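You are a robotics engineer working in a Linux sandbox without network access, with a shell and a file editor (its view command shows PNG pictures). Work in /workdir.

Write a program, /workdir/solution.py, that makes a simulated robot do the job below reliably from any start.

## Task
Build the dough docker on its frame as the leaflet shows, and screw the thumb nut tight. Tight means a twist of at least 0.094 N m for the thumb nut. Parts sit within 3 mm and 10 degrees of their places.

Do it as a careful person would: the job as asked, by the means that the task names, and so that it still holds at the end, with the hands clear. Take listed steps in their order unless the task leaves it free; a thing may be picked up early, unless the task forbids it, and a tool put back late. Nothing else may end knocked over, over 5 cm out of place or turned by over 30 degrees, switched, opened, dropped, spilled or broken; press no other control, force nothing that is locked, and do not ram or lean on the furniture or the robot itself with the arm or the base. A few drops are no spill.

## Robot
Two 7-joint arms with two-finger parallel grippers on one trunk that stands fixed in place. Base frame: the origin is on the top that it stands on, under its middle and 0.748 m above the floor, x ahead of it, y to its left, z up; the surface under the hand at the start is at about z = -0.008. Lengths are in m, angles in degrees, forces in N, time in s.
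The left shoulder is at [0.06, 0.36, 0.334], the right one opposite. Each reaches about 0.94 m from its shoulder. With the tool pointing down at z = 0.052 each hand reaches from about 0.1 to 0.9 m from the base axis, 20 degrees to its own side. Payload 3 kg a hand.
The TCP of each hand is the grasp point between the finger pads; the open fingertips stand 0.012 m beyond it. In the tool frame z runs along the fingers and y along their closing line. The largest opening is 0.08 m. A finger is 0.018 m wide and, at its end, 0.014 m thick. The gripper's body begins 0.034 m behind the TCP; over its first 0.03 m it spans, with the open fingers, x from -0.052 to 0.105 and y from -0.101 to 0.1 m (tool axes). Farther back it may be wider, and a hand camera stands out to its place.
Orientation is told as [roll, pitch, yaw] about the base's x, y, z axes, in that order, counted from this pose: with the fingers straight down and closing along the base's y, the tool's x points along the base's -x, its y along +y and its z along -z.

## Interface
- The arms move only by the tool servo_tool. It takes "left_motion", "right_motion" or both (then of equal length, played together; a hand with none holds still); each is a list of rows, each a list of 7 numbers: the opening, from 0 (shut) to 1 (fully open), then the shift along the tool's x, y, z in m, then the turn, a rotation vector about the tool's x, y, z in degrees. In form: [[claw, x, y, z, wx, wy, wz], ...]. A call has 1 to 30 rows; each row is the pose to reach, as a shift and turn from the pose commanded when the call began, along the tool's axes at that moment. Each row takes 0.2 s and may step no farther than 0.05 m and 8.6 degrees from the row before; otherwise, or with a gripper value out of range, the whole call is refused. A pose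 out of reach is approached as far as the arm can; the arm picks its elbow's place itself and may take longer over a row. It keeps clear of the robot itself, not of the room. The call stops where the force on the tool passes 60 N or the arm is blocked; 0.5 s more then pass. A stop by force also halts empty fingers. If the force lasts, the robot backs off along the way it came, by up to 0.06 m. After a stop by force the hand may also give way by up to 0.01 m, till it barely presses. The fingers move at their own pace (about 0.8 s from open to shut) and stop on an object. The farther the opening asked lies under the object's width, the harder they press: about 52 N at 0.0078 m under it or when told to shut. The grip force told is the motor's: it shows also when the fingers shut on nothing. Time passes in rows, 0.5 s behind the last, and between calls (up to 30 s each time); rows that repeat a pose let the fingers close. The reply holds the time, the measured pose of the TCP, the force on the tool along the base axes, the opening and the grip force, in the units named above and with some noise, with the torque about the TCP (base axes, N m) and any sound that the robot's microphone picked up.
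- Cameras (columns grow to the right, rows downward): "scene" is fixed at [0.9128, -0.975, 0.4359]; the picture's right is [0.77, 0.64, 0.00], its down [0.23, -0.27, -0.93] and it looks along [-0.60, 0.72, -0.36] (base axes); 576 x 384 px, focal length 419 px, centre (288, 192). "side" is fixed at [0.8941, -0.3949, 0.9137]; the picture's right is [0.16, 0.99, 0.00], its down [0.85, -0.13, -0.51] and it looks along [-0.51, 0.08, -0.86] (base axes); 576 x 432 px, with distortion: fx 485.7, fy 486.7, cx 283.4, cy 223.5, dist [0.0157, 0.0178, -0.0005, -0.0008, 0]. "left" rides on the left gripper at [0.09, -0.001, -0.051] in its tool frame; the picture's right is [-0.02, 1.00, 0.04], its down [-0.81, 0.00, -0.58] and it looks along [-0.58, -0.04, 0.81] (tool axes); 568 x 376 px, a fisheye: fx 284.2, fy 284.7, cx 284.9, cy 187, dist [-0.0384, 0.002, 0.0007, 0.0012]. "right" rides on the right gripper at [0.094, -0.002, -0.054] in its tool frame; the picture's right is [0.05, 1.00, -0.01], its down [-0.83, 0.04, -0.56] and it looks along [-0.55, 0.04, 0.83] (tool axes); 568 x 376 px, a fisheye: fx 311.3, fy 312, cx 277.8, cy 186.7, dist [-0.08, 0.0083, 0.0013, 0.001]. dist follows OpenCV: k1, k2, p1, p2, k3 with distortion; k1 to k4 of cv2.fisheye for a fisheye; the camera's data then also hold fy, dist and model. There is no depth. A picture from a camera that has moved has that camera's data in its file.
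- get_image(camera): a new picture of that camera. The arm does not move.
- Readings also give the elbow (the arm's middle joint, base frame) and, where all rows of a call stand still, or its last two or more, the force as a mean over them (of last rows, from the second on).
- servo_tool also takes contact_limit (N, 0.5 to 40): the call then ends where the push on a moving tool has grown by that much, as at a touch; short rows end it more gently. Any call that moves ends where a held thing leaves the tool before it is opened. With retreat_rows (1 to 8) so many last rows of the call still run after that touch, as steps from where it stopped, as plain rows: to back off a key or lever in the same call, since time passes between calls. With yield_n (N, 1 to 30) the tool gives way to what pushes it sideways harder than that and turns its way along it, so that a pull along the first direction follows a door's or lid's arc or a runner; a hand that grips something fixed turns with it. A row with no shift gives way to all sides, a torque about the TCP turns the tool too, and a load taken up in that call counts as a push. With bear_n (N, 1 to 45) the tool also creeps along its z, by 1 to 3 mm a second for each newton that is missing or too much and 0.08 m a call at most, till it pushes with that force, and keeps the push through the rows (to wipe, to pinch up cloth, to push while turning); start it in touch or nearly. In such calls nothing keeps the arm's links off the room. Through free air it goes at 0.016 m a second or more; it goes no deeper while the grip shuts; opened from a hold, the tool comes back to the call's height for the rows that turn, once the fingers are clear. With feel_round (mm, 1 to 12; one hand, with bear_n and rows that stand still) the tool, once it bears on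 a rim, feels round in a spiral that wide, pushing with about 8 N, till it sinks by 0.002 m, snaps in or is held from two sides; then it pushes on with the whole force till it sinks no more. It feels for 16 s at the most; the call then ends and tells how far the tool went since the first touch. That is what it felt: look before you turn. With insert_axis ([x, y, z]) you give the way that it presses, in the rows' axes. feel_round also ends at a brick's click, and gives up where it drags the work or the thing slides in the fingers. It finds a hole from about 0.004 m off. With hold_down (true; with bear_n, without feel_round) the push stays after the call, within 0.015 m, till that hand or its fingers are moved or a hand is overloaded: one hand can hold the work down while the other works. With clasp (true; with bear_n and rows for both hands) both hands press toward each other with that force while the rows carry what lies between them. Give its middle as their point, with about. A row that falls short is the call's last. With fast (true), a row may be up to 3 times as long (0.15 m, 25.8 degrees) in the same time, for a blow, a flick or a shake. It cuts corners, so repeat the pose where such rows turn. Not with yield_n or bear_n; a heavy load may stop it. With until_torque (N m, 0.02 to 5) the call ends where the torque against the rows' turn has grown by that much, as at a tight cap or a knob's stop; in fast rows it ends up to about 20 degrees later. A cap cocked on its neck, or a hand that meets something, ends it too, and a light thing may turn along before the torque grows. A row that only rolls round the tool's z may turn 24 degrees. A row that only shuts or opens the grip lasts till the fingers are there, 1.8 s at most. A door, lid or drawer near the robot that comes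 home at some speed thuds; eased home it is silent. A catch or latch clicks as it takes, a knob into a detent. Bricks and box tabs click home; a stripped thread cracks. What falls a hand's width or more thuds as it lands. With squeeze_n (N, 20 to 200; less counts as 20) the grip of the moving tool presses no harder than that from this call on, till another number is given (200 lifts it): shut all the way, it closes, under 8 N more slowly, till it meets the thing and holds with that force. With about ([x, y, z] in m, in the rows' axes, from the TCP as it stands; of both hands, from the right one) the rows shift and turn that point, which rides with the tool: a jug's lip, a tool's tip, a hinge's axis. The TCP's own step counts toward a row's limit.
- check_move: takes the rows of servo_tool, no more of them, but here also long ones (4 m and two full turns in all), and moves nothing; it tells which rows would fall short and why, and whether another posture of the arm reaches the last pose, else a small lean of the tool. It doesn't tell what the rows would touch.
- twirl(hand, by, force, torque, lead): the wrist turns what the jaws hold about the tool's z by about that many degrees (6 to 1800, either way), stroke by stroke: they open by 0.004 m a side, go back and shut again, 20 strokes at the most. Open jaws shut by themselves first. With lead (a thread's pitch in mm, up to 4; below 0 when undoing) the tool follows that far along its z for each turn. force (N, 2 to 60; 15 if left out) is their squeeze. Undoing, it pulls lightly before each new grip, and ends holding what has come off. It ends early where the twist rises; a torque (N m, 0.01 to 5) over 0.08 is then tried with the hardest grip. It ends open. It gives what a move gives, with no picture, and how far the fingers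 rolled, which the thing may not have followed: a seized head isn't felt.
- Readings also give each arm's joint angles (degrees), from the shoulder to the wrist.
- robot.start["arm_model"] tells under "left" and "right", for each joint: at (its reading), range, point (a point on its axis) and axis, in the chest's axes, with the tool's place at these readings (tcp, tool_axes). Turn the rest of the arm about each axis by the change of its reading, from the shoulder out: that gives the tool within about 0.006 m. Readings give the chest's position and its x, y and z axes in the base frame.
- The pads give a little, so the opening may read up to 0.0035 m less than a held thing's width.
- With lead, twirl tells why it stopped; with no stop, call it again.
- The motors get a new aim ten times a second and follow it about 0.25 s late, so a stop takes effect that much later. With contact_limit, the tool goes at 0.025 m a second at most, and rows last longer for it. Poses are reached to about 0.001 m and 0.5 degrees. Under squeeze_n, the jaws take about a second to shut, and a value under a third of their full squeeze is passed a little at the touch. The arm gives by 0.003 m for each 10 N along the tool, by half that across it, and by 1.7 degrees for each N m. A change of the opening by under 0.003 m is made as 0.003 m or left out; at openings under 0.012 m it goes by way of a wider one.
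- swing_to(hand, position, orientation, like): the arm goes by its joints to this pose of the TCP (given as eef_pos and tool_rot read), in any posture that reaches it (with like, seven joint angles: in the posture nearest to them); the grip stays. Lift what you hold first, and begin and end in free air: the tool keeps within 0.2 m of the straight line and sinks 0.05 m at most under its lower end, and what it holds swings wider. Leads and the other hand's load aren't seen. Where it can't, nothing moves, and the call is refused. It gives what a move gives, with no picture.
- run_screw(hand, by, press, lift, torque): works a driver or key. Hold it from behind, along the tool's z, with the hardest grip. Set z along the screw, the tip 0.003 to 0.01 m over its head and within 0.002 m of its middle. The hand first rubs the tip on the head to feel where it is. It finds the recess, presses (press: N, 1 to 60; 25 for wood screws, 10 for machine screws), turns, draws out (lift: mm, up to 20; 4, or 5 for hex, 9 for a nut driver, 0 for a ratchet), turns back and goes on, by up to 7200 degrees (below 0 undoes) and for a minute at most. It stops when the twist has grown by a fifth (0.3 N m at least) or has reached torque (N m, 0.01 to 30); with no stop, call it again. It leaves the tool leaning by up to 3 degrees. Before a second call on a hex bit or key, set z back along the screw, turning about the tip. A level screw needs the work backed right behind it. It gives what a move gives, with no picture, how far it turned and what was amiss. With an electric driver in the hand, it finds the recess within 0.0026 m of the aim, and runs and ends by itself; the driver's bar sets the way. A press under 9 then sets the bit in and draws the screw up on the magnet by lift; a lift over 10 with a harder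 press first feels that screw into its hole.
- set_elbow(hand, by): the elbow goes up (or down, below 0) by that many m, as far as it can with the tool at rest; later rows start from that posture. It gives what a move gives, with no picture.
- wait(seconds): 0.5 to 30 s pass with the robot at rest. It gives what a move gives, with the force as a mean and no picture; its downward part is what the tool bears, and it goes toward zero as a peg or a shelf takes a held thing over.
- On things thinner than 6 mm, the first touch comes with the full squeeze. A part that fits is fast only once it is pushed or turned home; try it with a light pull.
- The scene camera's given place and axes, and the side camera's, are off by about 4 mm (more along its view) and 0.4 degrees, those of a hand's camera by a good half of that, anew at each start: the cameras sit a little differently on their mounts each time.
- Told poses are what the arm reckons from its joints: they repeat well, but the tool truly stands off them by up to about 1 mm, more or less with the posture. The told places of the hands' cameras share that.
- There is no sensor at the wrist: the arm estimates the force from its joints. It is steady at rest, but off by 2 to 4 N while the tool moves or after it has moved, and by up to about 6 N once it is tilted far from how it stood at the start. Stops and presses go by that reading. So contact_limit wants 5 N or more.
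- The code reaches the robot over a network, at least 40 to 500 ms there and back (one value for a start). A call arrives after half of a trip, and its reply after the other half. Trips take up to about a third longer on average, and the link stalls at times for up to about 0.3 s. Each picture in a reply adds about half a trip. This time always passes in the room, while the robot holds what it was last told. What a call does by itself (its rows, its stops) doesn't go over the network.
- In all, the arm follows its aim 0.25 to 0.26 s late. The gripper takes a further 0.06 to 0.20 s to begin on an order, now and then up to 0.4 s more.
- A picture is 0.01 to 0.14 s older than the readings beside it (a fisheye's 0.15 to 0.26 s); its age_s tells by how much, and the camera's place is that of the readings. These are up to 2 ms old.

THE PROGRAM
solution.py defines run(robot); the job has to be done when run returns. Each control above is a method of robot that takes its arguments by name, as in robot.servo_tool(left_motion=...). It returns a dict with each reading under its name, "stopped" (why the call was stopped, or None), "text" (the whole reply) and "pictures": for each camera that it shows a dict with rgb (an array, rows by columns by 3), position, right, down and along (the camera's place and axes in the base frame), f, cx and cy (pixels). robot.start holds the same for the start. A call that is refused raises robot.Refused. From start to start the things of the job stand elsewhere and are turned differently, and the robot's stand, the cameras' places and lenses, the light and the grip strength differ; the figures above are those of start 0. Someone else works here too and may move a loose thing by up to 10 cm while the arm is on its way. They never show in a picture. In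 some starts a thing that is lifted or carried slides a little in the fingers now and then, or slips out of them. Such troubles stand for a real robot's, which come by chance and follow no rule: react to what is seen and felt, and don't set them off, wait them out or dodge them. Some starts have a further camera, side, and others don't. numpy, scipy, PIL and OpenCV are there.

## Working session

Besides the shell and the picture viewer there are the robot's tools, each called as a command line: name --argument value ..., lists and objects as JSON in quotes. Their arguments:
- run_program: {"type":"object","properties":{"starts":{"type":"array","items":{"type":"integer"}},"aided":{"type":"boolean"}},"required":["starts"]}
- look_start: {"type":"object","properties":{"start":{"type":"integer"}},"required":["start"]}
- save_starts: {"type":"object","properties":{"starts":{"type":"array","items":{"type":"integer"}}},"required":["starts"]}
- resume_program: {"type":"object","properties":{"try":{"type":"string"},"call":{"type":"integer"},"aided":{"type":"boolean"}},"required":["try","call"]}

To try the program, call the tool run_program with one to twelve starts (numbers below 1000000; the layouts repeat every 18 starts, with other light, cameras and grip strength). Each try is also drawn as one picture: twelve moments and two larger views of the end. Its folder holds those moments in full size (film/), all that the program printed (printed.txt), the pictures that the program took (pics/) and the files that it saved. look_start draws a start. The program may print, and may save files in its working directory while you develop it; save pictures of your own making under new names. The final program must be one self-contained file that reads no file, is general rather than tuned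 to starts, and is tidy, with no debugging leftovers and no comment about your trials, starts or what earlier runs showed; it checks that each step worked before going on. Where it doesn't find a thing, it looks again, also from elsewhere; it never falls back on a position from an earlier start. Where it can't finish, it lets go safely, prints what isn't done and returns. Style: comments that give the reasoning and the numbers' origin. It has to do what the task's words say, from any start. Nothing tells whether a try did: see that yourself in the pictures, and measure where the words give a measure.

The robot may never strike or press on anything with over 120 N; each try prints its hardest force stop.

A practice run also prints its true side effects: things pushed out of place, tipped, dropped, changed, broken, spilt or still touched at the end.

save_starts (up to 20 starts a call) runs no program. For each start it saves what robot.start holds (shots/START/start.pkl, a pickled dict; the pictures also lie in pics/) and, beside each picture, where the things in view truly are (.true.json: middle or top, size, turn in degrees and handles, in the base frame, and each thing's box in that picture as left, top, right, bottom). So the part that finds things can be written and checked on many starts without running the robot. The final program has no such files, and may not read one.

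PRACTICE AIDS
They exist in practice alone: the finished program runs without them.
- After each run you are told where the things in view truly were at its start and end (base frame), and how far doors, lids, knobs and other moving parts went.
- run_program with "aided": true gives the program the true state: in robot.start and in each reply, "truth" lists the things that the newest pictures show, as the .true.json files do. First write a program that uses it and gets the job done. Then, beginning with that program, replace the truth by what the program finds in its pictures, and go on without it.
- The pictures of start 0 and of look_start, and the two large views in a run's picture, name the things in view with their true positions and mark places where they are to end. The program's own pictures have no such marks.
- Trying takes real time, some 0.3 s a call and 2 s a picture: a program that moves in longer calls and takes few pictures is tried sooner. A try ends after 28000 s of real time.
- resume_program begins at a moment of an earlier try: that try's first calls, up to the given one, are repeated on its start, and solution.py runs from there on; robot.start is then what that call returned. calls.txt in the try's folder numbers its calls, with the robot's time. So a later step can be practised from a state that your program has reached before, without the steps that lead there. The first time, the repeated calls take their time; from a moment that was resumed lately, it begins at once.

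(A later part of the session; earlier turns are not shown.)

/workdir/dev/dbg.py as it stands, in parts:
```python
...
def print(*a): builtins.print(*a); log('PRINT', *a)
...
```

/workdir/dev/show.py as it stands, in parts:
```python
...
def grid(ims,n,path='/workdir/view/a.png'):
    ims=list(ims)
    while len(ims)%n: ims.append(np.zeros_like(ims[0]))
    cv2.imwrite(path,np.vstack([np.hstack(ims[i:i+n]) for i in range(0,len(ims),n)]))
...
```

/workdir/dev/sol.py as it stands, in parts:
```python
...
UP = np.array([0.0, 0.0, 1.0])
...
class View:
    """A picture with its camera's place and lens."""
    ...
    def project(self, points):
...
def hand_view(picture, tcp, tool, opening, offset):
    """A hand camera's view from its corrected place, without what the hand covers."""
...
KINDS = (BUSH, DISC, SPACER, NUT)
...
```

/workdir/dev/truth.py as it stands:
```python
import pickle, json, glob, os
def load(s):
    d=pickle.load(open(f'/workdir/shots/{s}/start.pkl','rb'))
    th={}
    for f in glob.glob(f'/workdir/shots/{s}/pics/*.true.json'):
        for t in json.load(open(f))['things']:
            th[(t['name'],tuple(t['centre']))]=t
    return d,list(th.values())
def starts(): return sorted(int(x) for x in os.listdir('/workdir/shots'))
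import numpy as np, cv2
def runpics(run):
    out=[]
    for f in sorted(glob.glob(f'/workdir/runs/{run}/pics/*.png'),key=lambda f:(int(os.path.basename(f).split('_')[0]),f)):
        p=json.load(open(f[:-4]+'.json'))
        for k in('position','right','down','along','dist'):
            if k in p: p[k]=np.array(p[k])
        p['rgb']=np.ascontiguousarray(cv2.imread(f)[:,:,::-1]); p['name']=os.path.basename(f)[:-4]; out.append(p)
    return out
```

View /workdir/runs/013_start9/film.png

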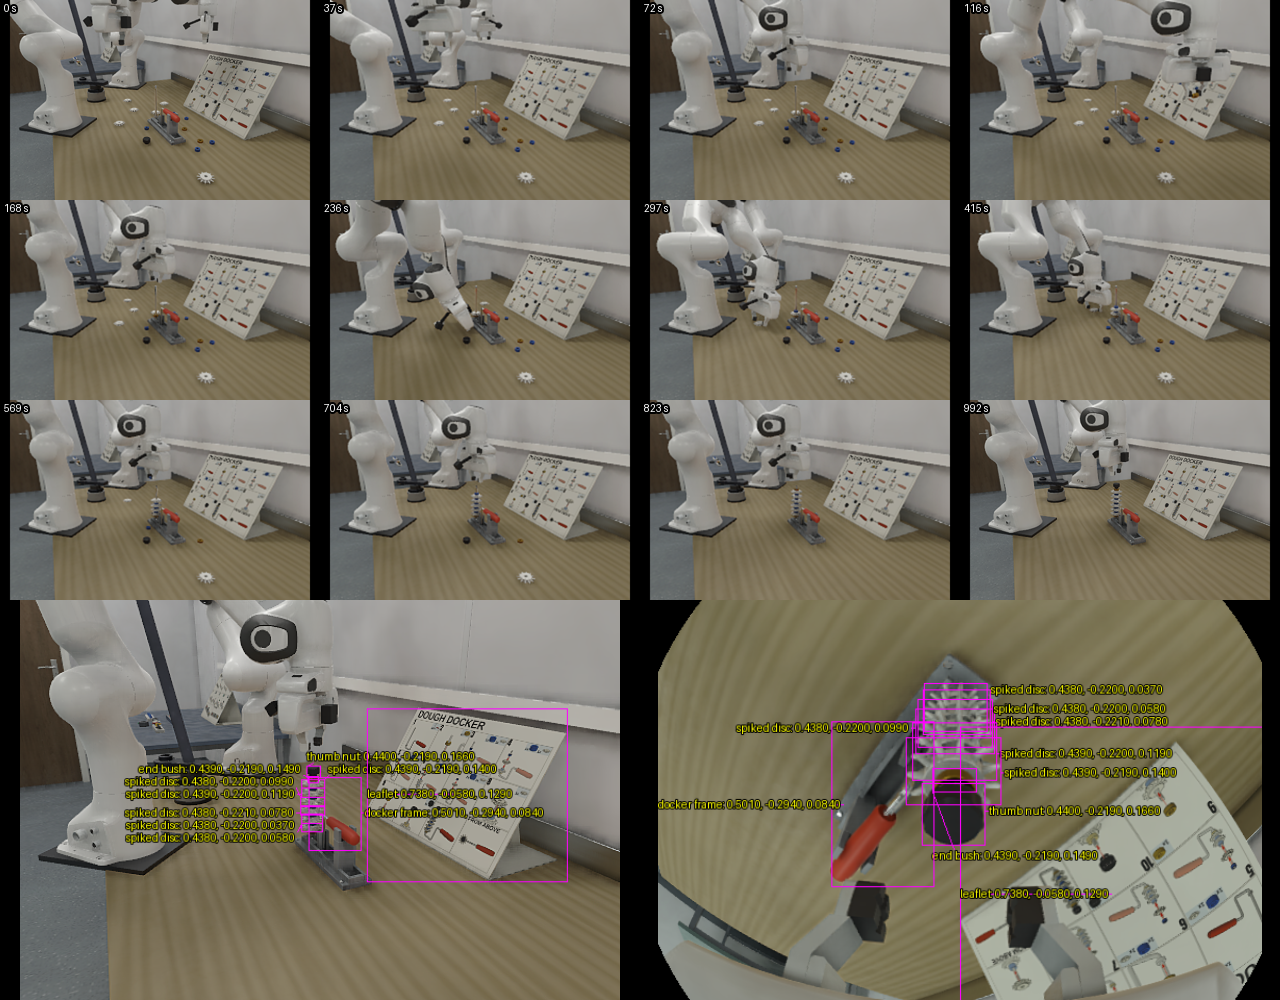

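```bash
cd /workdir
head -12 runs/013_start9/log.txt | cut -c1-200; grep -c swing runs/013_start9/log.txt; grep -n "swing" runs/013_start9/calls.txt | head -20; tail -32 runs/013_start9/log.txt | cut -c1-220; cd dev; cat > rec.py <<'E'
from sol import *; import pickle
np.set_printoptions(precision=1, suppress=True, linewidth=200)
def unpack(a):
    if isinstance(a,list): return [unpack(b) for b in a]
    if isinstance(a,tuple) and isinstance(a[0],str):
        if a[0]=='VIEW':
            _,pic,tcp,tool,op,off,truth,call=a
            v=View(pic) if op is None else hand_view(pic,tcp,tool,op,off)
            v.truth=truth; v.call=call; v.rgb=np.asarray(pic['rgb']); v.picture=pic; v.opening=op; v.offset=off; return v
        if a[0]=='KIND': return [k for k in KINDS if k.name==a[1]][0]
        cls=globals()[a[0]]; o=cls.__new__(cls); o.__dict__.update({k:unpack(v) for k,v in a[1].items()}); return o
    return a
def records(run,name=None):
    import glob
    for r in pickle.load(open(glob.glob(f'/workdir/runs/{run}*/rec.pkl')[0],'rb')):
        if name in(None,r[0]): yield r[0],unpack(r[1]),unpack(r[2])
def thing(v,name,near=None):
    ts=[t for t in v.truth or [] if t['name']==name]
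    return ts and (ts[0] if near is None else min(ts,key=lambda t:np.linalg.norm(np.array(t['centre'])-near)))
def crop(v,centre,half,zoom,edges=(),rot=True):
    u=v.project(centre); M=np.array([[zoom,0,(half-u[0])*zoom],[0,zoom,(half-u[1])*zoom]],float)
    im=cv2.warpAffine(v.rgb[:,:,::-1].copy(),M,(2*half*zoom,2*half*zoom),flags=cv2.INTER_CUBIC)
    for e,c in zip(edges,[(0,255,0),(0,0,255),(255,0,255)]):
        for p in v.project(e[:,0] if e.ndim==3 else e): cv2.circle(im,tuple(np.round(M@[*p,1]).astype(int)),1,c,-1)
    return cv2.rotate(im,cv2.ROTATE_180) if rot else im
def posed(fit,fn,v): return fit.place+fit.scale*fn((v.position-fit.place)@fit.axes/fit.scale)@fit.axes.T
E
python3 - <<'E'
from rec import *; from show import grid
(_,(views,frame),fit),=records('013','measure_frame')
ims=[crop(v,fit.place+.07*fit.axes[:,0]+.08*UP,105,2,[posed(fit,frame_edges,v)]) for v in views]
print(thing(views[-1],'docker frame'))
_,(views,frame,bare),fit=next(records('013','measure_tip'))
ims+=[crop(v,fit.place,42,5,[posed(fit,partial(tip_edges,length=.04),v)]) for v in views]
grid(ims,3)
E
```

```text
[7 15]   ELBOW left 0.117 [71.0, -36.7, -33.2, 145.7, -20.8, 67.7, -66.9]
[7 15]   swing
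[9 18]   ELBOW left 0.185 [87.6, -45.6, -46.3, 144.7, -32.5, 73.3, -137.0]
[10 20]   swing
[13 27]   ELBOW right 0.081 [-30.3, -48.1, 15.9, 154.6, 12.1, 72.9, 63.6]
[14 28]   swing
[18 35]   ELBOW right 0.092 [9.5, -48.8, -18.0, 154.5, -13.8, 73.3, -72.0]
[19 36]   ELBOW right 0.152 [22.9, -53.1, -28.5, 153.9, -22.9, 76.7, -62.9]
[19 36]   swing
[21 40]   ELBOW right 0.235 [41.2, -63.5, -40.5, 152.5, -36.0, 85.2, -129.5]
[22 42]   ELBOW right 0.144 [21.4, -52.4, -27.4, 153.9, -21.9, 76.2, -143.9]
[22 42]   swing
27
7:7 14.6 s swing_to
10:10 20.4 s swing_to
14:14 27.6 s swing_to
19:19 36.4 s swing_to
22:22 41.7 s swing_to
30:30 60.8 s swing_to
32:32 65.8 s swing_to
55:55 111.6 s swing_to
57:57 116.4 s swing_to
103:103 197.2 s swing_to
129:129 245.2 s swing_to
141:141 268.4 s swing_to
154:154 288.9 s swing_to
166:166 310.0 s swing_to
185:185 345.3 s swing_to
221:221 405.8 s swing_to
233:233 426.6 s swing_to
246:246 450.0 s swing_to
258:258 470.9 s swing_to
272:272 494.3 s swing_to
[410 731]   swing
[412 735]   swing
[416 738] tip [ 441.1 -219.9  158.9] k 0.961 share 0.51 true-fit [-0.5 -1.9  8.1] k 0.998 dyaw -0.0 tilt 1
[416 738] held [ 410.7 -202.8  191.8] k 0.959 share 0.49 spiked disc true-fit [0.3 0.8 0.2] tilt 0 dyaw -0.2 exp [ 0.2  0.  12.9] got [ 1.5 -0.2 12.9] rot [-0.3  0.3 -0.2]
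[418 743]   servo_tool {'contact_limit': 6} [ 441.8 -218.9  178.3] F [-0.3, 0.0, 3.2] T [-0.14, 0.05, 0.09] w 0.0496 touch
[419 744] PRINT Trying again: a spiked disc did not find the axle.
[424 748] tip [ 440.4 -220.6  160. ] k 0.961 share 0.52 true-fit [ 0.1 -1.2  7. ] k 0.998 dyaw -0.0 tilt 1
[424 748] held [ 469.2 -240.6  190.4] k 0.959 share 0.49 spiked disc true-fit [ 0.8  0.6 -0.4] tilt 0 dyaw -0.3 exp [ 0.2  0.  12.9] got [ 1.2 -0.1 12.9] rot [0.1 0.6 0. ]
[427 756]   servo_tool {'contact_limit': 6} [ 441.  -220.1  147.7] F [-0.4, -2.1, 3.7] T [0.11, 0.09, 0.18] w 0.0496 touch
[430 759] stacked [ 440.7 -221.6  135.4] k 0.961 share 0.52 spiked disc true-fit [ 0.3  0.6 -1.4] tilt 1 dyaw 0.2 dz 5.3 yaw -0.4
[430 759] ADD 12 end bush
[433 765] reach end bush right [ 652.1 -344.     3.6] [41.2  0. ] spare 11.8
[434 765] part [ 651.5 -343.2   -9.8] k 0.991 share 0.84 end bush true-fit [-0.5  0.2  0.8] tilt 0
[436 768] reach end bush right [ 651.5 -343.2    3.6] [41.2  0. ] spare 10.8
[438 774]   servo_tool {'contact_limit': 6} [ 651.2 -343.     2.9] F [0.7, -0.3, 2.0] T [-0.23, 0.01, 0.27] w 0.036 touch
[447 786] tip [ 439.8 -220.5  160.6] k 0.961 share 0.50 true-fit [ 0.8 -1.3  6.4] k 0.998 dyaw -0.0 tilt 1
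[447 786] held [ 411.  -202.8  192.3] k 0.974 share 0.64 end bush true-fit [ 1.   0.8 -0.3] tilt 0 exp [-0.2 -0.  13.1] got [ 0.4 -0.5 13.1] rot [-0.6 -0.3  0. ]
[450 794]   servo_tool {'contact_limit': 6} [ 440.  -220.   158.5] F [1.3, -2.4, 3.6] T [0.08, 0.11, 0.15] w 0.0212 touch
[453 797] stacked [ 439.6 -221.3  146.8] k 0.961 share 0.73 end bush true-fit [ 1.4  1.3 -1.8] tilt 1 dz 5.9 yaw 0.0
[453 797] ADD 13 thumb nut
[456 802] reach thumb nut right [ 458.  -408.     3.9] [56.2  0. ] spare 15.0
[457 802] part [ 457.9 -408.    -9.5] k 0.978 share 0.64 thumb nut true-fit [-0.9 -0.   0.5] tilt 0
[459 805] reach thumb nut right [ 457.9 -408.     3.9] [56.2  0. ] spare 15.0
[461 811]   servo_tool {'contact_limit': 6} [ 458.9 -408.     2.7] F [-0.3, -1.3, 2.7] T [-0.12, -0.23, 0.12] w 0.044 touch
[470 823] tip [ 441.1 -220.3  161. ] k 0.961 share 0.67 true-fit [-0.5 -1.5  6. ] k 0.998 dyaw -0.0 tilt 1
[470 823] held [ 410.4 -201.7  192.3] k 0.968 share 0.55 thumb nut true-fit [-0.4 -0.3  0.7] tilt 0 exp [ 0.4 -0.  13.6] got [ 0.6 -0.1 13.6] rot [-0.3 -0.5  0. ]
[472 828]   servo_tool {'contact_limit': 6} [ 441.8 -219.7  178.3] F [0.4, -1.1, 2.9] T [-0.03, 0.0, 0.3] w 0.0292 touch
[474 897]   twirl {'hand': 'right', 'by': 1800, 'force': 20, 'torque': 0.13, 'lead': 1.25} [ 437.9 -218.1  174.5] F [-0.3, -1.5, 2.0] T [0.13, -0.25, 0.05] w 0.0456 fingers rolled: 1040.0 | strokes: 7
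[476 961]   twirl {'hand': 'right', 'by': 1800, 'force': 20, 'torque': 0.13, 'lead': 1.25} [ 437.4 -219.3  169.5] F [0.2, 0.2, 0.4] T [-0.06, -0.09, 0.08] w 0.0448 fingers rolled: 900.0 | strokes: 6
[478 988]   twirl {'hand': 'right', 'by': 1800, 'force': 20, 'torque': 0.13, 'lead': 1.25} [ 437.6 -218.1  169. ] F [0.3, -0.7, 2.0] T [-0.08, -0.08, 0.06] w 0.0448 fingers rolled: 91.0 | strokes: 3 | stopped: the twist 
[482 991] worst elbow (0.281, 155)
[482 991] END real 1860 cpu 55
{'name': 'docker frame', 'centre': [0.5, -0.294, 0.084], 'size': [0.21, 0.026, 0.166], 'yaw': -49.0, 'tilt': 0, 'foot_top_z': [0.001, 0.167]}
```

View /workdir/view/a.png

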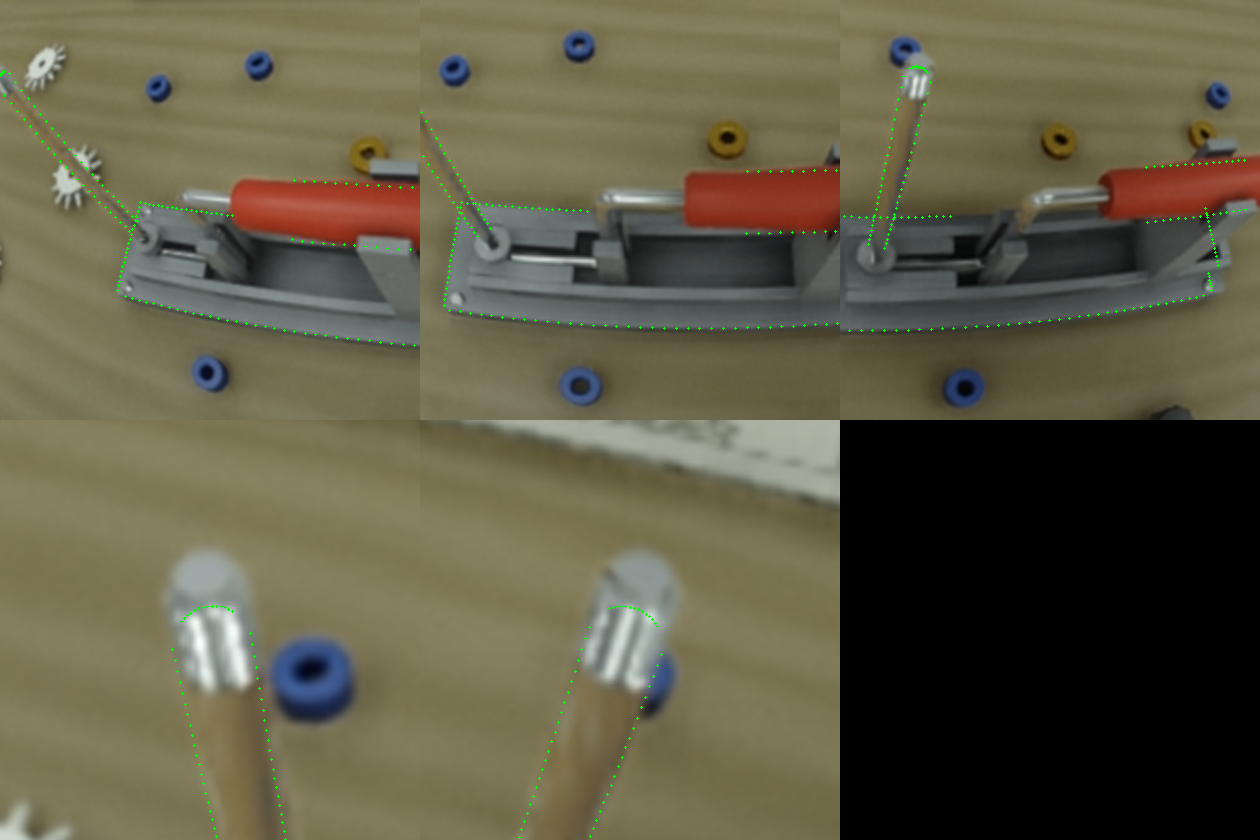

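```bash
cd /workdir; ls runs/013_start9/pics | tail -8; sed -n '/^\[114 /,/^\[140 /p' runs/013_start9/log.txt | grep -v ELBOW | cut -c1-200; python3 - <<'E'
import cv2,glob,numpy as np
fs=sorted(glob.glob('/workdir/runs/013_start9/pics/*.png'),key=lambda f:int(f.split('/')[-1].split('_')[0]))[-5:]
ims=[cv2.resize(cv2.rotate(cv2.imread(f),cv2.ROTATE_180)[120:340,180:400],None,fx=2,fy=2,interpolation=cv2.INTER_CUBIC) for f in fs]
f=sorted(glob.glob('/workdir/runs/013_start9/film/*'));print(f[-4:]); im=cv2.imread(f[-1]); print(im.shape)
cv2.imwrite('/workdir/view/a.png',np.hstack(ims[:4]))
E
```

```text
529_right.json
529_right.png
532_right.json
532_right.png
534_right.json
534_right.png
537_right.json
537_right.png
[114 216] stacked [ 438.2 -222.1   33.5] k 0.961 share 0.80 spiked disc true-fit [-0.2  1.1 -1.5] tilt 1 dyaw -0.0 dz 2.9 yaw -0.2
[114 216] ADD 2 spacer
[117 222] reach spacer right [ 420.  -298.     6.6] [ 41.2 -25. ] spare 15.0
[118 222]   new spiked disc [406.    8.6] err 23
[118 222]   new spacer [ 634.  -409.4] err 15
[118 222] part [ 419.8 -296.    -9.4] k 0.994 share 0.94 spacer true-fit [-1.8  0.   0.4] tilt 0
[120 225] reach spacer right [ 419.8 -296.     6.6] [ 41.2 -25. ] spare 15.0
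[126 238] PRINT Trying again: the fingers did not close on a spacer as they should.
[129 245]   swing
[130 247] reach spacer right [494.7 -95.1   4. ] [41.2  0. ] spare 15.0
[131 247] part [494.1 -97.3  -9.4] k 0.989 share 0.88 spacer true-fit [0.9 0.3 0.4] tilt 0
[133 250] reach spacer right [494.1 -97.3   4. ] [41.2  0. ] spare 15.0
[135 256]   servo_tool {'contact_limit': 6} [493.9 -97.    2.6] F [-0.2, -2.9, 3.0] T [0.15, -0.06, 0.23] w 0.0328 touch
[141 268]   swing
[145 272] tip [ 437.9 -221.3  161.2] k 0.961 share 0.43 true-fit [ 0.4 -0.5  5.8] k 0.998 dyaw -0.0 tilt 1
[145 272] held [ 467.2 -240.7  190.5] k 0.965 share 0.67 spacer true-fit [ 0.8 -0.3 -0.5] tilt 0 exp [-0.2 -0.  13.2] got [-0.3  0.2 13.2] rot [-0.4 -0.3  0. ]
[151 284] stacked [ 438.6 -221.7   41.3] k 0.961 share 0.53 spacer true-fit [-0.6 -0.3  1.7] tilt 1 dz 0.7 yaw 0.0
[151 284] ADD 3 spiked disc
[154 289]   swing
[155 291] reach spiked disc right [ 302.  -281.4    5.5] [56.2 15. ] spare 15.0
[156 291] part [ 285.2 -284.3   -9.8] k 0.993 share 0.78 spiked disc true-fit [-0.2  0.3  0.8] tilt 0 dyaw -0.3
[158 294] reach spiked disc right [ 285.2 -284.3    5.5] [59.3 15. ] spare 15.0
[160 300]   servo_tool {'contact_limit': 6} [ 285.5 -283.8    4.5] F [-0.3, 0.9, 2.1] T [-0.12, -0.08, 0.29] w 0.0664 touch
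[166 310]   swing
[169 318]   servo_tool {'contact_limit': 6} [ 388.6 -437.3    5.5] F [0.0, -3.1, 2.9] T [0.22, -0.13, 0.07] w 0.0508 touch
[174 324] reach spiked disc right [ 388.6 -437.3    3.6] [56.2  0. ] spare 15.0
[175 324] part [ 389.5 -436.9   -9.8] k 0.996 share 0.79 spiked disc true-fit [-0.5 -0.1  0.8] tilt 0 dyaw 0.0
[177 327] reach spiked disc right [ 389.5 -436.9    3.6] [41.  0.] spare 15.0
[179 333]   servo_tool {'contact_limit': 6} [ 390.  -436.6    3. ] F [0.6, -0.6, 1.9] T [0.07, -0.01, 0.27] w 0.066 touch
[185 345]   swing
[189 348] tip [ 438.6 -221.7  159.4] k 0.961 share 0.38 true-fit [-0.3 -1.2  7.6] k 0.998 dyaw -0.0 tilt 1
[189 348] held [ 409.6 -202.6  193.2] k 0.966 share 0.51 spiked disc true-fit [ 0.4 -0.4 -0.2] tilt 1 dyaw -0.7 exp [-0.1 -0.  13.4] got [-0.2 -0.5 13.4] rot [-0.2  0.6  0.5]
[195 361] stacked [ 439.5 -222.7   52.2] k 0.961 share 0.50 spiked disc true-fit [-0.5  0.7  0.8] tilt 0 dyaw -0.4 dz 1.7 yaw 0.1
[195 361] ADD 4 spacer
[198 367] reach spacer right [ 561.8 -142.4    4. ] [56.2  0. ] spare 11.8
[199 367] part [ 564.4 -143.    -9.4] k 0.996 share 0.89 spacer true-fit [-0.4  0.   0.4] tilt 0
[201 370] reach spacer right [ 564.4 -143.     4. ] [56.2  0. ] spare 12.9
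[203 376]   servo_tool {'contact_limit': 6} [ 564.3 -143.1    2.7] F [0.2, -0.8, 1.8] T [-0.11, 0.16, 0.28] w 0.032 touch
[212 388] tip [ 438.8 -222.1  159.8] k 0.961 share 0.49 true-fit [-0.5 -0.8  7.2] k 0.998 dyaw -0.0 tilt 0
[212 388] held [ 409.7 -203.1  191.2] k 0.965 share 0.76 spacer true-fit [ 0.3  0.1 -0.2] tilt 0 exp [-0.4  0.  13.4] got [-0.  -0.4 13.4] rot [ 0.3 -1.   0. ]
[218 400] stacked [ 439.  -222.1   63.1] k 0.961 share 0.50 spacer true-fit [ 0.   0.1 -0.1] tilt 0 dz 2.3 yaw -0.0
[218 400] ADD 5 spiked disc
[221 406]   swing
[222 408] reach spiked disc right [ 286.  -120.     3.7] [56.2  0. ] spare 15.0
[223 408] part [ 284.1 -108.3   -9.7] k 0.998 share 0.77 spiked disc true-fit [-0.1  0.3  0.7] tilt 0 dyaw -0.3
[225 411] reach spiked disc right [ 284.1 -108.3    3.7] [72.3  0. ] spare 15.0
[227 417]   servo_tool {'contact_limit': 6} [ 283.6 -108.2    3.2] F [0.0, -1.7, 2.9] T [0.11, 0.05, 0.12] w 0.0668 touch
[233 427]   swing
[237 430] tip [ 439.3 -221.3  158.5] k 0.961 share 0.44 true-fit [-1.  -1.6  8.5] k 0.998 dyaw -0.0 tilt 0
[237 430] held [ 467.5 -242.7  191.9] k 0.968 share 0.42 spiked disc true-fit [0.5 0.7 0.1] tilt 0 dyaw -0.8 exp [ 0.1 -0.  13.2] got [ 1.  -0.1 13.2] rot [0.1 0.3 0.6]
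[243 442] stacked [ 439.2 -222.2   71.9] k 0.961 share 0.55 spiked disc true-fit [-0.2  0.2  1.1] tilt 1 dyaw -0.2 dz 1.1 yaw 1.0
[243 442] ADD 6 spacer
[246 450]   swing
[247 452] reach spacer right [ 634.  -409.4    4.2] [-3.8  0. ] spare 8.2
[248 452]   new spiked disc [ 692.  -560.4] err 1
[248 452] part [ 642.7 -408.9   -9.2] k 0.946 share 0.33 spacer true-fit [ 6.3 -1.1  0.2] tilt 0
[250 455] reach spacer right [ 642.7 -408.9    4.2] [-3.8  0. ] spare 5.3
[252 461]   servo_tool {'contact_limit': 6} [ 643.9 -408.9    2.6] F [1.5, -1.0, 3.8] T [-0.02, 0.05, 0.21] w 0.0328 touch
[258 471]   swing
[263 476] tip [ 439.4 -221.6  160.1] k 0.961 share 0.48 true-fit [-1.1 -1.3  6.9] k 0.998 dyaw -0.0 tilt 1
[263 476] held [ 413.1 -198.5  190. ] k 0.958 share 0.73 spacer true-fit [-0.1  0.5 -0. ] tilt 0 exp [-0.7  0.  13.1] got [-5.7 -0.7 13.1] rot [-0.2 -0.6  0. ]
[269 489] stacked [ 439.2 -222.5   85.7] k 0.961 share 0.76 spacer true-fit [-0.2  1.5 -1.7] tilt 1 dz 5.1 yaw 0.0
[269 489] ADD 7 spiked disc
[272 494]   swing
[273 496] reach spiked disc right [406.    8.6   3.6] [86.2  0. ] spare 8.3
[274 496] part [407.8  17.1  -9.8] k 0.941 share 0.14 spiked disc true-fit [ 1.2 13.9  0.8] tilt 0 dyaw 13.2
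[274 496] PRINT Trying again: what looked like a spiked disc has another outline.
[276 500] reach spiked disc right [409.4  33.2   3.6] [71.2  0. ] spare 15.0
[277 500] part [408.7  31.6  -9.8] k 0.998 share 0.79 spiked disc true-fit [ 0.3 -0.6  0.8] tilt 0 dyaw 0.2
[279 503] reach spiked disc right [408.7  31.6   3.6] [54.8  0. ] spare 15.0
[281 509]   servo_tool {'contact_limit': 6} [409.4  31.4   2.9] F [2.0, -0.3, 4.0] T [-0.2, 0.17, 0.16] w 0.0664 touch
[290 521] tip [ 440.4 -220.5  159.5] k 0.961 share 0.53 true-fit [ 0.2 -1.3  7.5] k 0.998 dyaw -0.0 tilt 1
[290 521] held [ 468.9 -240.4  193.1] k 0.971 share 0.44 spiked disc true-fit [ 0.1  0.4 -0.1] tilt 0 dyaw -0.3 exp [-0.3 -0.  13.2] got [-0.  -0.3 13.2] rot [ 0.3 -0.1  0.2]
[296 534] stacked [ 439.6 -221.6   94.2] k 0.961 share 0.61 spiked disc true-fit [-0.6  0.6 -1.2] tilt 1 dyaw -0.7 dz 3.7 yaw 0.5
[296 534] ADD 8 spacer
[299 540] reach spacer right [ 692.  -344.4    3.9] [41.2  0. ] spare 12.6
[300 540]   gone spacer [ 648.  -410.4]
[300 540] part [ 695.6 -342.9   -9.5] k 0.994 share 0.91 spacer true-fit [ 0.4 -0.1  0.5] tilt 0
[302 543] reach spacer right [ 695.6 -342.9    3.9] [41.2  0. ] spare 13.0
[304 550]   servo_tool {'contact_limit': 6} [ 695.5 -342.6    2.6] F [-0.3, -0.5, 1.7] T [0.01, 0.11, 0.16] w 0.032 touch
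[313 562] tip [ 440.6 -220.3  160. ] k 0.961 share 0.52 true-fit [-0.  -1.5  7. ] k 0.998 dyaw -0.0 tilt 1
[313 562] held [ 411.4 -200.7  190.1] k 0.966 share 0.66 spacer true-fit [ 0.6  0.7 -0.1] tilt 0 exp [-0.2 -0.  13.4] got [ 0.5 -0.2 13.4] rot [-0.3 -0.6 -0. ]
[315 566]   servo_tool {'contact_limit': 6} [ 440.8 -219.3  178.2] F [1.9, -2.3, 3.1] T [0.02, 0.12, 0.15] w 0.0188 touch
[316 568] PRINT Trying again: a spacer did not find the axle.
[321 571] tip [ 440.2 -220.3  159.8] k 0.961 share 0.54 true-fit [ 0.4 -1.5  7.2] k 0.998 dyaw -0.0 tilt 1
[321 571] held [ 469.7 -240.2  191.5] k 0.967 share 0.72 spacer true-fit [0.3 0.2 0.5] tilt 0 exp [-0.2 -0.  13.4] got [ 0.4 -0.5 13.4] rot [-0.2 -0.7  0. ]
[327 583] stacked [ 439.7 -221.3  105.2] k 0.961 share 0.56 spacer true-fit [ 0.3  0.3 -1.2] tilt 1 dz 4.6 yaw 0.0
[327 583] ADD 9 spiked disc
[330 590]   swing
[331 591] reach spiked disc right [199.4  27.2   3.6] [56.2  0. ] spare 15.0
[332 591] part [188.8  24.   -9.8] k 0.995 share 0.80 spiked disc true-fit [0.2 0.  0.8] tilt 0 dyaw -0.4
[334 594] reach spiked disc right [188.8  24.    3.6] [70.4  0. ] spare 13.2
[336 601]   servo_tool {'contact_limit': 6} [188.8  23.9   2.9] F [0.4, 0.7, 2.5] T [-0.09, -0.02, 0.29] w 0.0668 touch
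[343 614]   swing
[347 617] tip [ 439.7 -220.9  160.7] k 0.961 share 0.45 true-fit [ 0.9 -0.9  6.3] k 0.998 dyaw -0.0 tilt 1
[347 617] held [ 469.  -240.9  192. ] k 0.967 share 0.48 spiked disc true-fit [-0.  -0.1 -0. ] tilt 0 dyaw -0.6 exp [ 0.1  0.  13.4] got [ 0.5 -0.1 13.4] rot [-0.4 -0.1  0.3]
[353 630] stacked [ 439.7 -221.9  116.3] k 0.961 share 0.67 spiked disc true-fit [ 0.3  1.9 -2.3] tilt 1 dyaw -0.6 dz 5.9 yaw 0.4
[353 630] ADD 10 spacer
[356 636]   swing
[357 638] reach spacer right [ 420.  -300.     6.5] [ 56.2 -25. ] spare 11.3
[358 638] part [ 424.1 -290.3   -9.5] k 0.987 share 0.94 spacer true-fit [-0.1  0.3  0.5] tilt 0
[360 642] reach spacer right [ 421.4 -291.7    6.5] [ 26.2 -25. ] spare 7.3
[362 648]   servo_tool {'contact_limit': 6} [ 420.4 -292.1    5.3] F [0.8, -1.5, 0.9] T [0.09, 0.25, 0.36] w 0.032 touch
[369 662]   servo_tool {'contact_limit': 6} [ 393.4 -381.3    6.5] F [2.4, 0.2, 1.5] T [-0.03, 0.3, 0.41] w 0.0184 touch
[374 669] reach spacer right [ 394.9 -378.7    3.7] [41.2  0. ] spare 13.7
[375 669] part [ 395.  -380.7   -9.7] k 0.996 share 0.91 spacer true-fit [-0.   0.7  0.7] tilt 0
[377 672] reach spacer right [ 395.  -380.7    3.7] [26.2  0. ] spare 15.0
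[379 678]   servo_tool {'contact_limit': 6} [ 395.3 -380.1    2.8] F [0.1, -1.3, 3.1] T [-0.06, -0.08, 0.16] w 0.0328 touch
[385 688]   swing
[389 692] tip [ 440.6 -220.4  159.6] k 0.961 share 0.52 true-fit [-0.  -1.4  7.4] k 0.998 dyaw -0.0 tilt 1
[389 692] held [ 410.1 -202.   192.4] k 0.968 share 0.67 spacer true-fit [-0.1 -0.   0.6] tilt 0 exp [-0.3 -0.  13.2] got [ 0.2 -0.3 13.2] rot [-0.  -0.1  0. ]
[392 700]   servo_tool {'contact_limit': 6} [ 440.1 -220.3  137.8] F [-1.5, -1.3, 2.0] T [0.01, -0.16, 0.22] w 0.0184 touch
[395 704] stacked [ 440.1 -221.7  125.8] k 0.961 share 0.66 spacer true-fit [ 0.9  1.7 -1.8] tilt 1 dz 5.0 yaw 0.0
[395 704] ADD 11 spiked disc
[398 710]   swing
[399 712] reach spiked disc right [ 674.6 -553.5    3.8] [-18.8   0. ] spare 7.9
[400 712] part [ 691.  -559.2   -9.6] k 0.989 share 0.78 spiked disc true-fit [-0.  -0.8  0.6] tilt 0 dyaw -0.3
[402 715] reach spiked disc right [ 691.  -559.2    3.8] [-42.7   0. ] spare 7.0
[404 721]   servo_tool {'contact_limit': 6} [ 691.1 -559.5    2.6] F [0.5, -1.3, 2.1] T [0.01, 0.11, 0.11] w 0.0664 touch
[410 731]   swing
[412 735]   swing
[416 738] tip [ 441.1 -219.9  158.9] k 0.961 share 0.51 true-fit [-0.5 -1.9  8.1] k 0.998 dyaw -0.0 tilt 1
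[416 738] held [ 410.7 -202.8  191.8] k 0.959 share 0.49 spiked disc true-fit [0.3 0.8 0.2] tilt 0 dyaw -0.2 exp [ 0.2  0.  12.9] got [ 1.5 -0.2 12.9] rot [-0.3  0.3 -0.2]
[418 743]   servo_tool {'contact_limit': 6} [ 441.8 -218.9  178.3] F [-0.3, 0.0, 3.2] T [-0.14, 0.05, 0.09] w 0.0496 touch
[419 744] PRINT Trying again: a spiked disc did not find the axle.
[424 748] tip [ 440.4 -220.6  160. ] k 0.961 share 0.52 true-fit [ 0.1 -1.2  7. ] k 0.998 dyaw -0.0 tilt 1
[424 748] held [ 469.2 -240.6  190.4] k 0.959 share 0.49 spiked disc true-fit [ 0.8  0.6 -0.4] tilt 0 dyaw -0.3 exp [ 0.2  0.  12.9] got [ 1.2 -0.1 12.9] rot [0.1 0.6 0. ]
[427 756]   servo_tool {'contact_limit': 6} [ 441.  -220.1  147.7] F [-0.4, -2.1, 3.7] T [0.11, 0.09, 0.18] w 0.0496 touch
[430 759] stacked [ 440.7 -221.6  135.4] k 0.961 share 0.52 spiked disc true-fit [ 0.3  0.6 -1.4] tilt 1 dyaw 0.2 dz 5.3 yaw -0.4
[430 759] ADD 12 end bush
[433 765] reach end bush right [ 652.1 -344.     3.6] [41.2  0. ] spare 11.8
[434 765] part [ 651.5 -343.2   -9.8] k 0.991 share 0.84 end bush true-fit [-0.5  0.2  0.8] tilt 0
[436 768] reach end bush right [ 651.5 -343.2    3.6] [41.2  0. ] spare 10.8
[438 774]   servo_tool {'contact_limit': 6} [ 651.2 -343.     2.9] F [0.7, -0.3, 2.0] T [-0.23, 0.01, 0.27] w 0.036 touch
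[447 786] tip [ 439.8 -220.5  160.6] k 0.961 share 0.50 true-fit [ 0.8 -1.3  6.4] k 0.998 dyaw -0.0 tilt 1
[447 786] held [ 411.  -202.8  192.3] k 0.974 share 0.64 end bush true-fit [ 1.   0.8 -0.3] tilt 0 exp [-0.2 -0.  13.1] got [ 0.4 -0.5 13.1] rot [-0.6 -0.3  0. ]
[450 794]   servo_tool {'contact_limit': 6} [ 440.  -220.   158.5] F [1.3, -2.4, 3.6] T [0.08, 0.11, 0.15] w 0.0212 touch
[453 797] stacked [ 439.6 -221.3  146.8] k 0.961 share 0.73 end bush true-fit [ 1.4  1.3 -1.8] tilt 1 dz 5.9 yaw 0.0
[453 797] ADD 13 thumb nut
[456 802] reach thumb nut right [ 458.  -408.     3.9] [56.2  0. ] spare 15.0
[457 802] part [ 457.9 -408.    -9.5] k 0.978 share 0.64 thumb nut true-fit [-0.9 -0.   0.5] tilt 0
[459 805] reach thumb nut right [ 457.9 -408.     3.9] [56.2  0. ] spare 15.0
[461 811]   servo_tool {'contact_limit': 6} [ 458.9 -408.     2.7] F [-0.3, -1.3, 2.7] T [-0.12, -0.23, 0.12] w 0.044 touch
[470 823] tip [ 441.1 -220.3  161. ] k 0.961 share 0.67 true-fit [-0.5 -1.5  6. ] k 0.998 dyaw -0.0 tilt 1
[470 823] held [ 410.4 -201.7  192.3] k 0.968 share 0.55 thumb nut true-fit [-0.4 -0.3  0.7] tilt 0 exp [ 0.4 -0.  13.6] got [ 0.6 -0.1 13.6] rot [-0.3 -0.5  0. ]
[472 828]   servo_tool {'contact_limit': 6} [ 441.8 -219.7  178.3] F [0.4, -1.1, 2.9] T [-0.03, 0.0, 0.3] w 0.0292 touch
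[474 897]   twirl {'hand': 'right', 'by': 1800, 'force': 20, 'torque': 0.13, 'lead': 1.25} [ 437.9 -218.1  174.5] F [-0.3, -1.5, 2.0] T [0.13, -0.25, 0.05] w 0.0456 fingers rolled: 1040.0 | strokes: 7
[476 961]   twirl {'hand': 'right', 'by': 1800, 'force': 20, 'torque': 0.13, 'lead': 1.25} [ 437.4 -219.3  169.5] F [0.2, 0.2, 0.4] T [-0.06, -0.09, 0.08] w 0.0448 fingers rolled: 900.0 | strokes: 6
[478 988]   twirl {'hand': 'right', 'by': 1800, 'force': 20, 'torque': 0.13, 'lead': 1.25} [ 437.6 -218.1  169. ] F [0.3, -0.7, 2.0] T [-0.08, -0.08, 0.06] w 0.0448 fingers rolled: 91.0 | strokes: 3 |
[482 991] worst elbow (0.281, 155)
[482 991] END real 1860 cpu 55
['/workdir/runs/013_start9/film/08_569s.png', '/workdir/runs/013_start9/film/09_704s.png', '/workdir/runs/013_start9/film/10_823s.png', '/workdir/runs/013_start9/film/11_992s.png']
(400, 640, 3)
```

View /workdir/view/a.png

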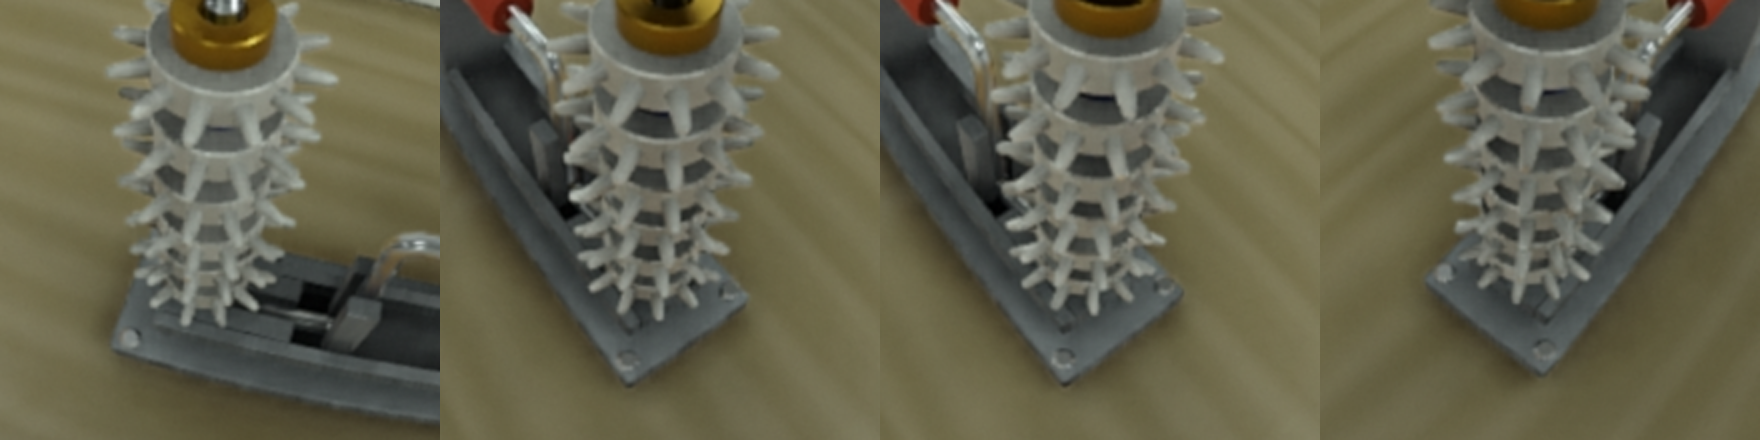

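```bash
cd /workdir; python3 - <<'E'
import cv2,glob,numpy as np
fs=sorted(glob.glob('/workdir/runs/013_start9/pics/*.png'),key=lambda f:int(f.split('/')[-1].split('_')[0]))[-5:]
ims=[cv2.resize(cv2.rotate(cv2.imread(f),cv2.ROTATE_180)[20:160,225:345],None,fx=3,fy=3,interpolation=cv2.INTER_CUBIC) for f in fs]
cv2.imwrite('/workdir/view/a.png',(255*(np.hstack(ims[:4])/255.)**.6).astype(np.uint8))
E
```

```text
(no output)
```

View /workdir/view/a.png

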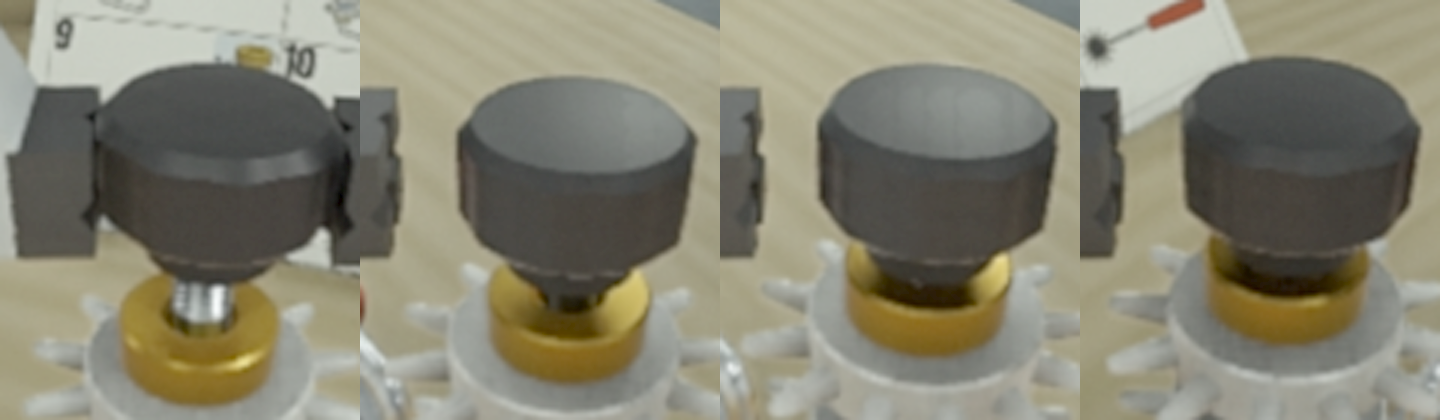

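```bash
cd /workdir/dev; python3 -c "
from truth import *
for s in (0,9):
    d,th=load(s); print(list(d)); print([l[:100] for l in d['text'].split('\n') if not l.startswith(('left_','right_'))])
"; sed -n '/^\[120 /,/^\[126 /p' ../runs/013_start9/log.txt | cut -c1-120 | head -8; sed -n '470,482p' ../runs/013_start9/calls.txt
```

```text
['stopped', 'text', 't', 'left_eef_pos', 'left_tool_rot', 'left_force', 'left_ft_torque', 'left_grip_width', 'left_finger_force', 'left_joint angles', 'left_elbow', 'right_eef_pos', 'right_tool_rot', 'right_force', 'right_ft_torque', 'right_grip_width', 'right_finger_force', 'right_joint angles', 'right_elbow', 'chest position', 'chest axes', 'pictures', 'arm_model']
['t: 0.0', 'chest position: [-0.0, -0.0001, 0.3341]', 'chest axes: [[1.0, -0.0001, 0.0], [0.0001, 1.0, 0.0], [0.0, 0.0, 1.0]]']
['stopped', 'text', 't', 'left_eef_pos', 'left_tool_rot', 'left_force', 'left_ft_torque', 'left_grip_width', 'left_finger_force', 'left_joint angles', 'left_elbow', 'right_eef_pos', 'right_tool_rot', 'right_force', 'right_ft_torque', 'right_grip_width', 'right_finger_force', 'right_joint angles', 'right_elbow', 'chest position', 'chest axes', 'pictures', 'arm_model']
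['t: 0.0', 'chest position: [-0.0, 0.0, 0.3341]', 'chest axes: [[1.0, -0.0001, 0.0], [0.0001, 1.0, 0.0], [0.0, 0.0, 1.0]]']
[120 225]   ELBOW right 0.163 [112.9, -37.6, -110.8, 170.1, 36.0, -28.7, -84.3]
[120 225] reach spacer right [ 419.8 -296.     6.6] [ 41.2 -25. ] spare 15.0
[121 229]   ELBOW right 0.114 [143.6, -37.4, -146.1, 164.7, 0.3, -33.2, -52.9]
[122 230]   ELBOW right 0.12 [141.8, -38.2, -144.0, 164.7, 2.9, -33.2, -55.6]
[123 232]   ELBOW right 0.121 [139.9, -37.7, -143.7, 165.7, 1.8, -32.6, -55.7]
[124 234]   ELBOW right 0.122 [139.6, -37.8, -143.6, 165.7, 1.6, -32.7, -55.7]
[125 236]   ELBOW right 0.122 [139.6, -37.8, -143.6, 165.7, 1.6, -32.7, -55.7]
[126 238]   ELBOW right 0.111 [123.7, -25.5, -129.6, 172.5, -0.9, -24.8, -51.7]
470 823.4 s get_image
471 825.8 s servo_tool
472 828.4 s servo_tool
473 828.7 s get_image
474 896.8 s twirl
475 897.1 s get_image
476 961.4 s twirl
477 961.7 s get_image
478 987.5 s twirl
479 987.9 s get_image
480 989.5 s servo_tool
481 990.9 s servo_tool
482 991.3 s get_image
```

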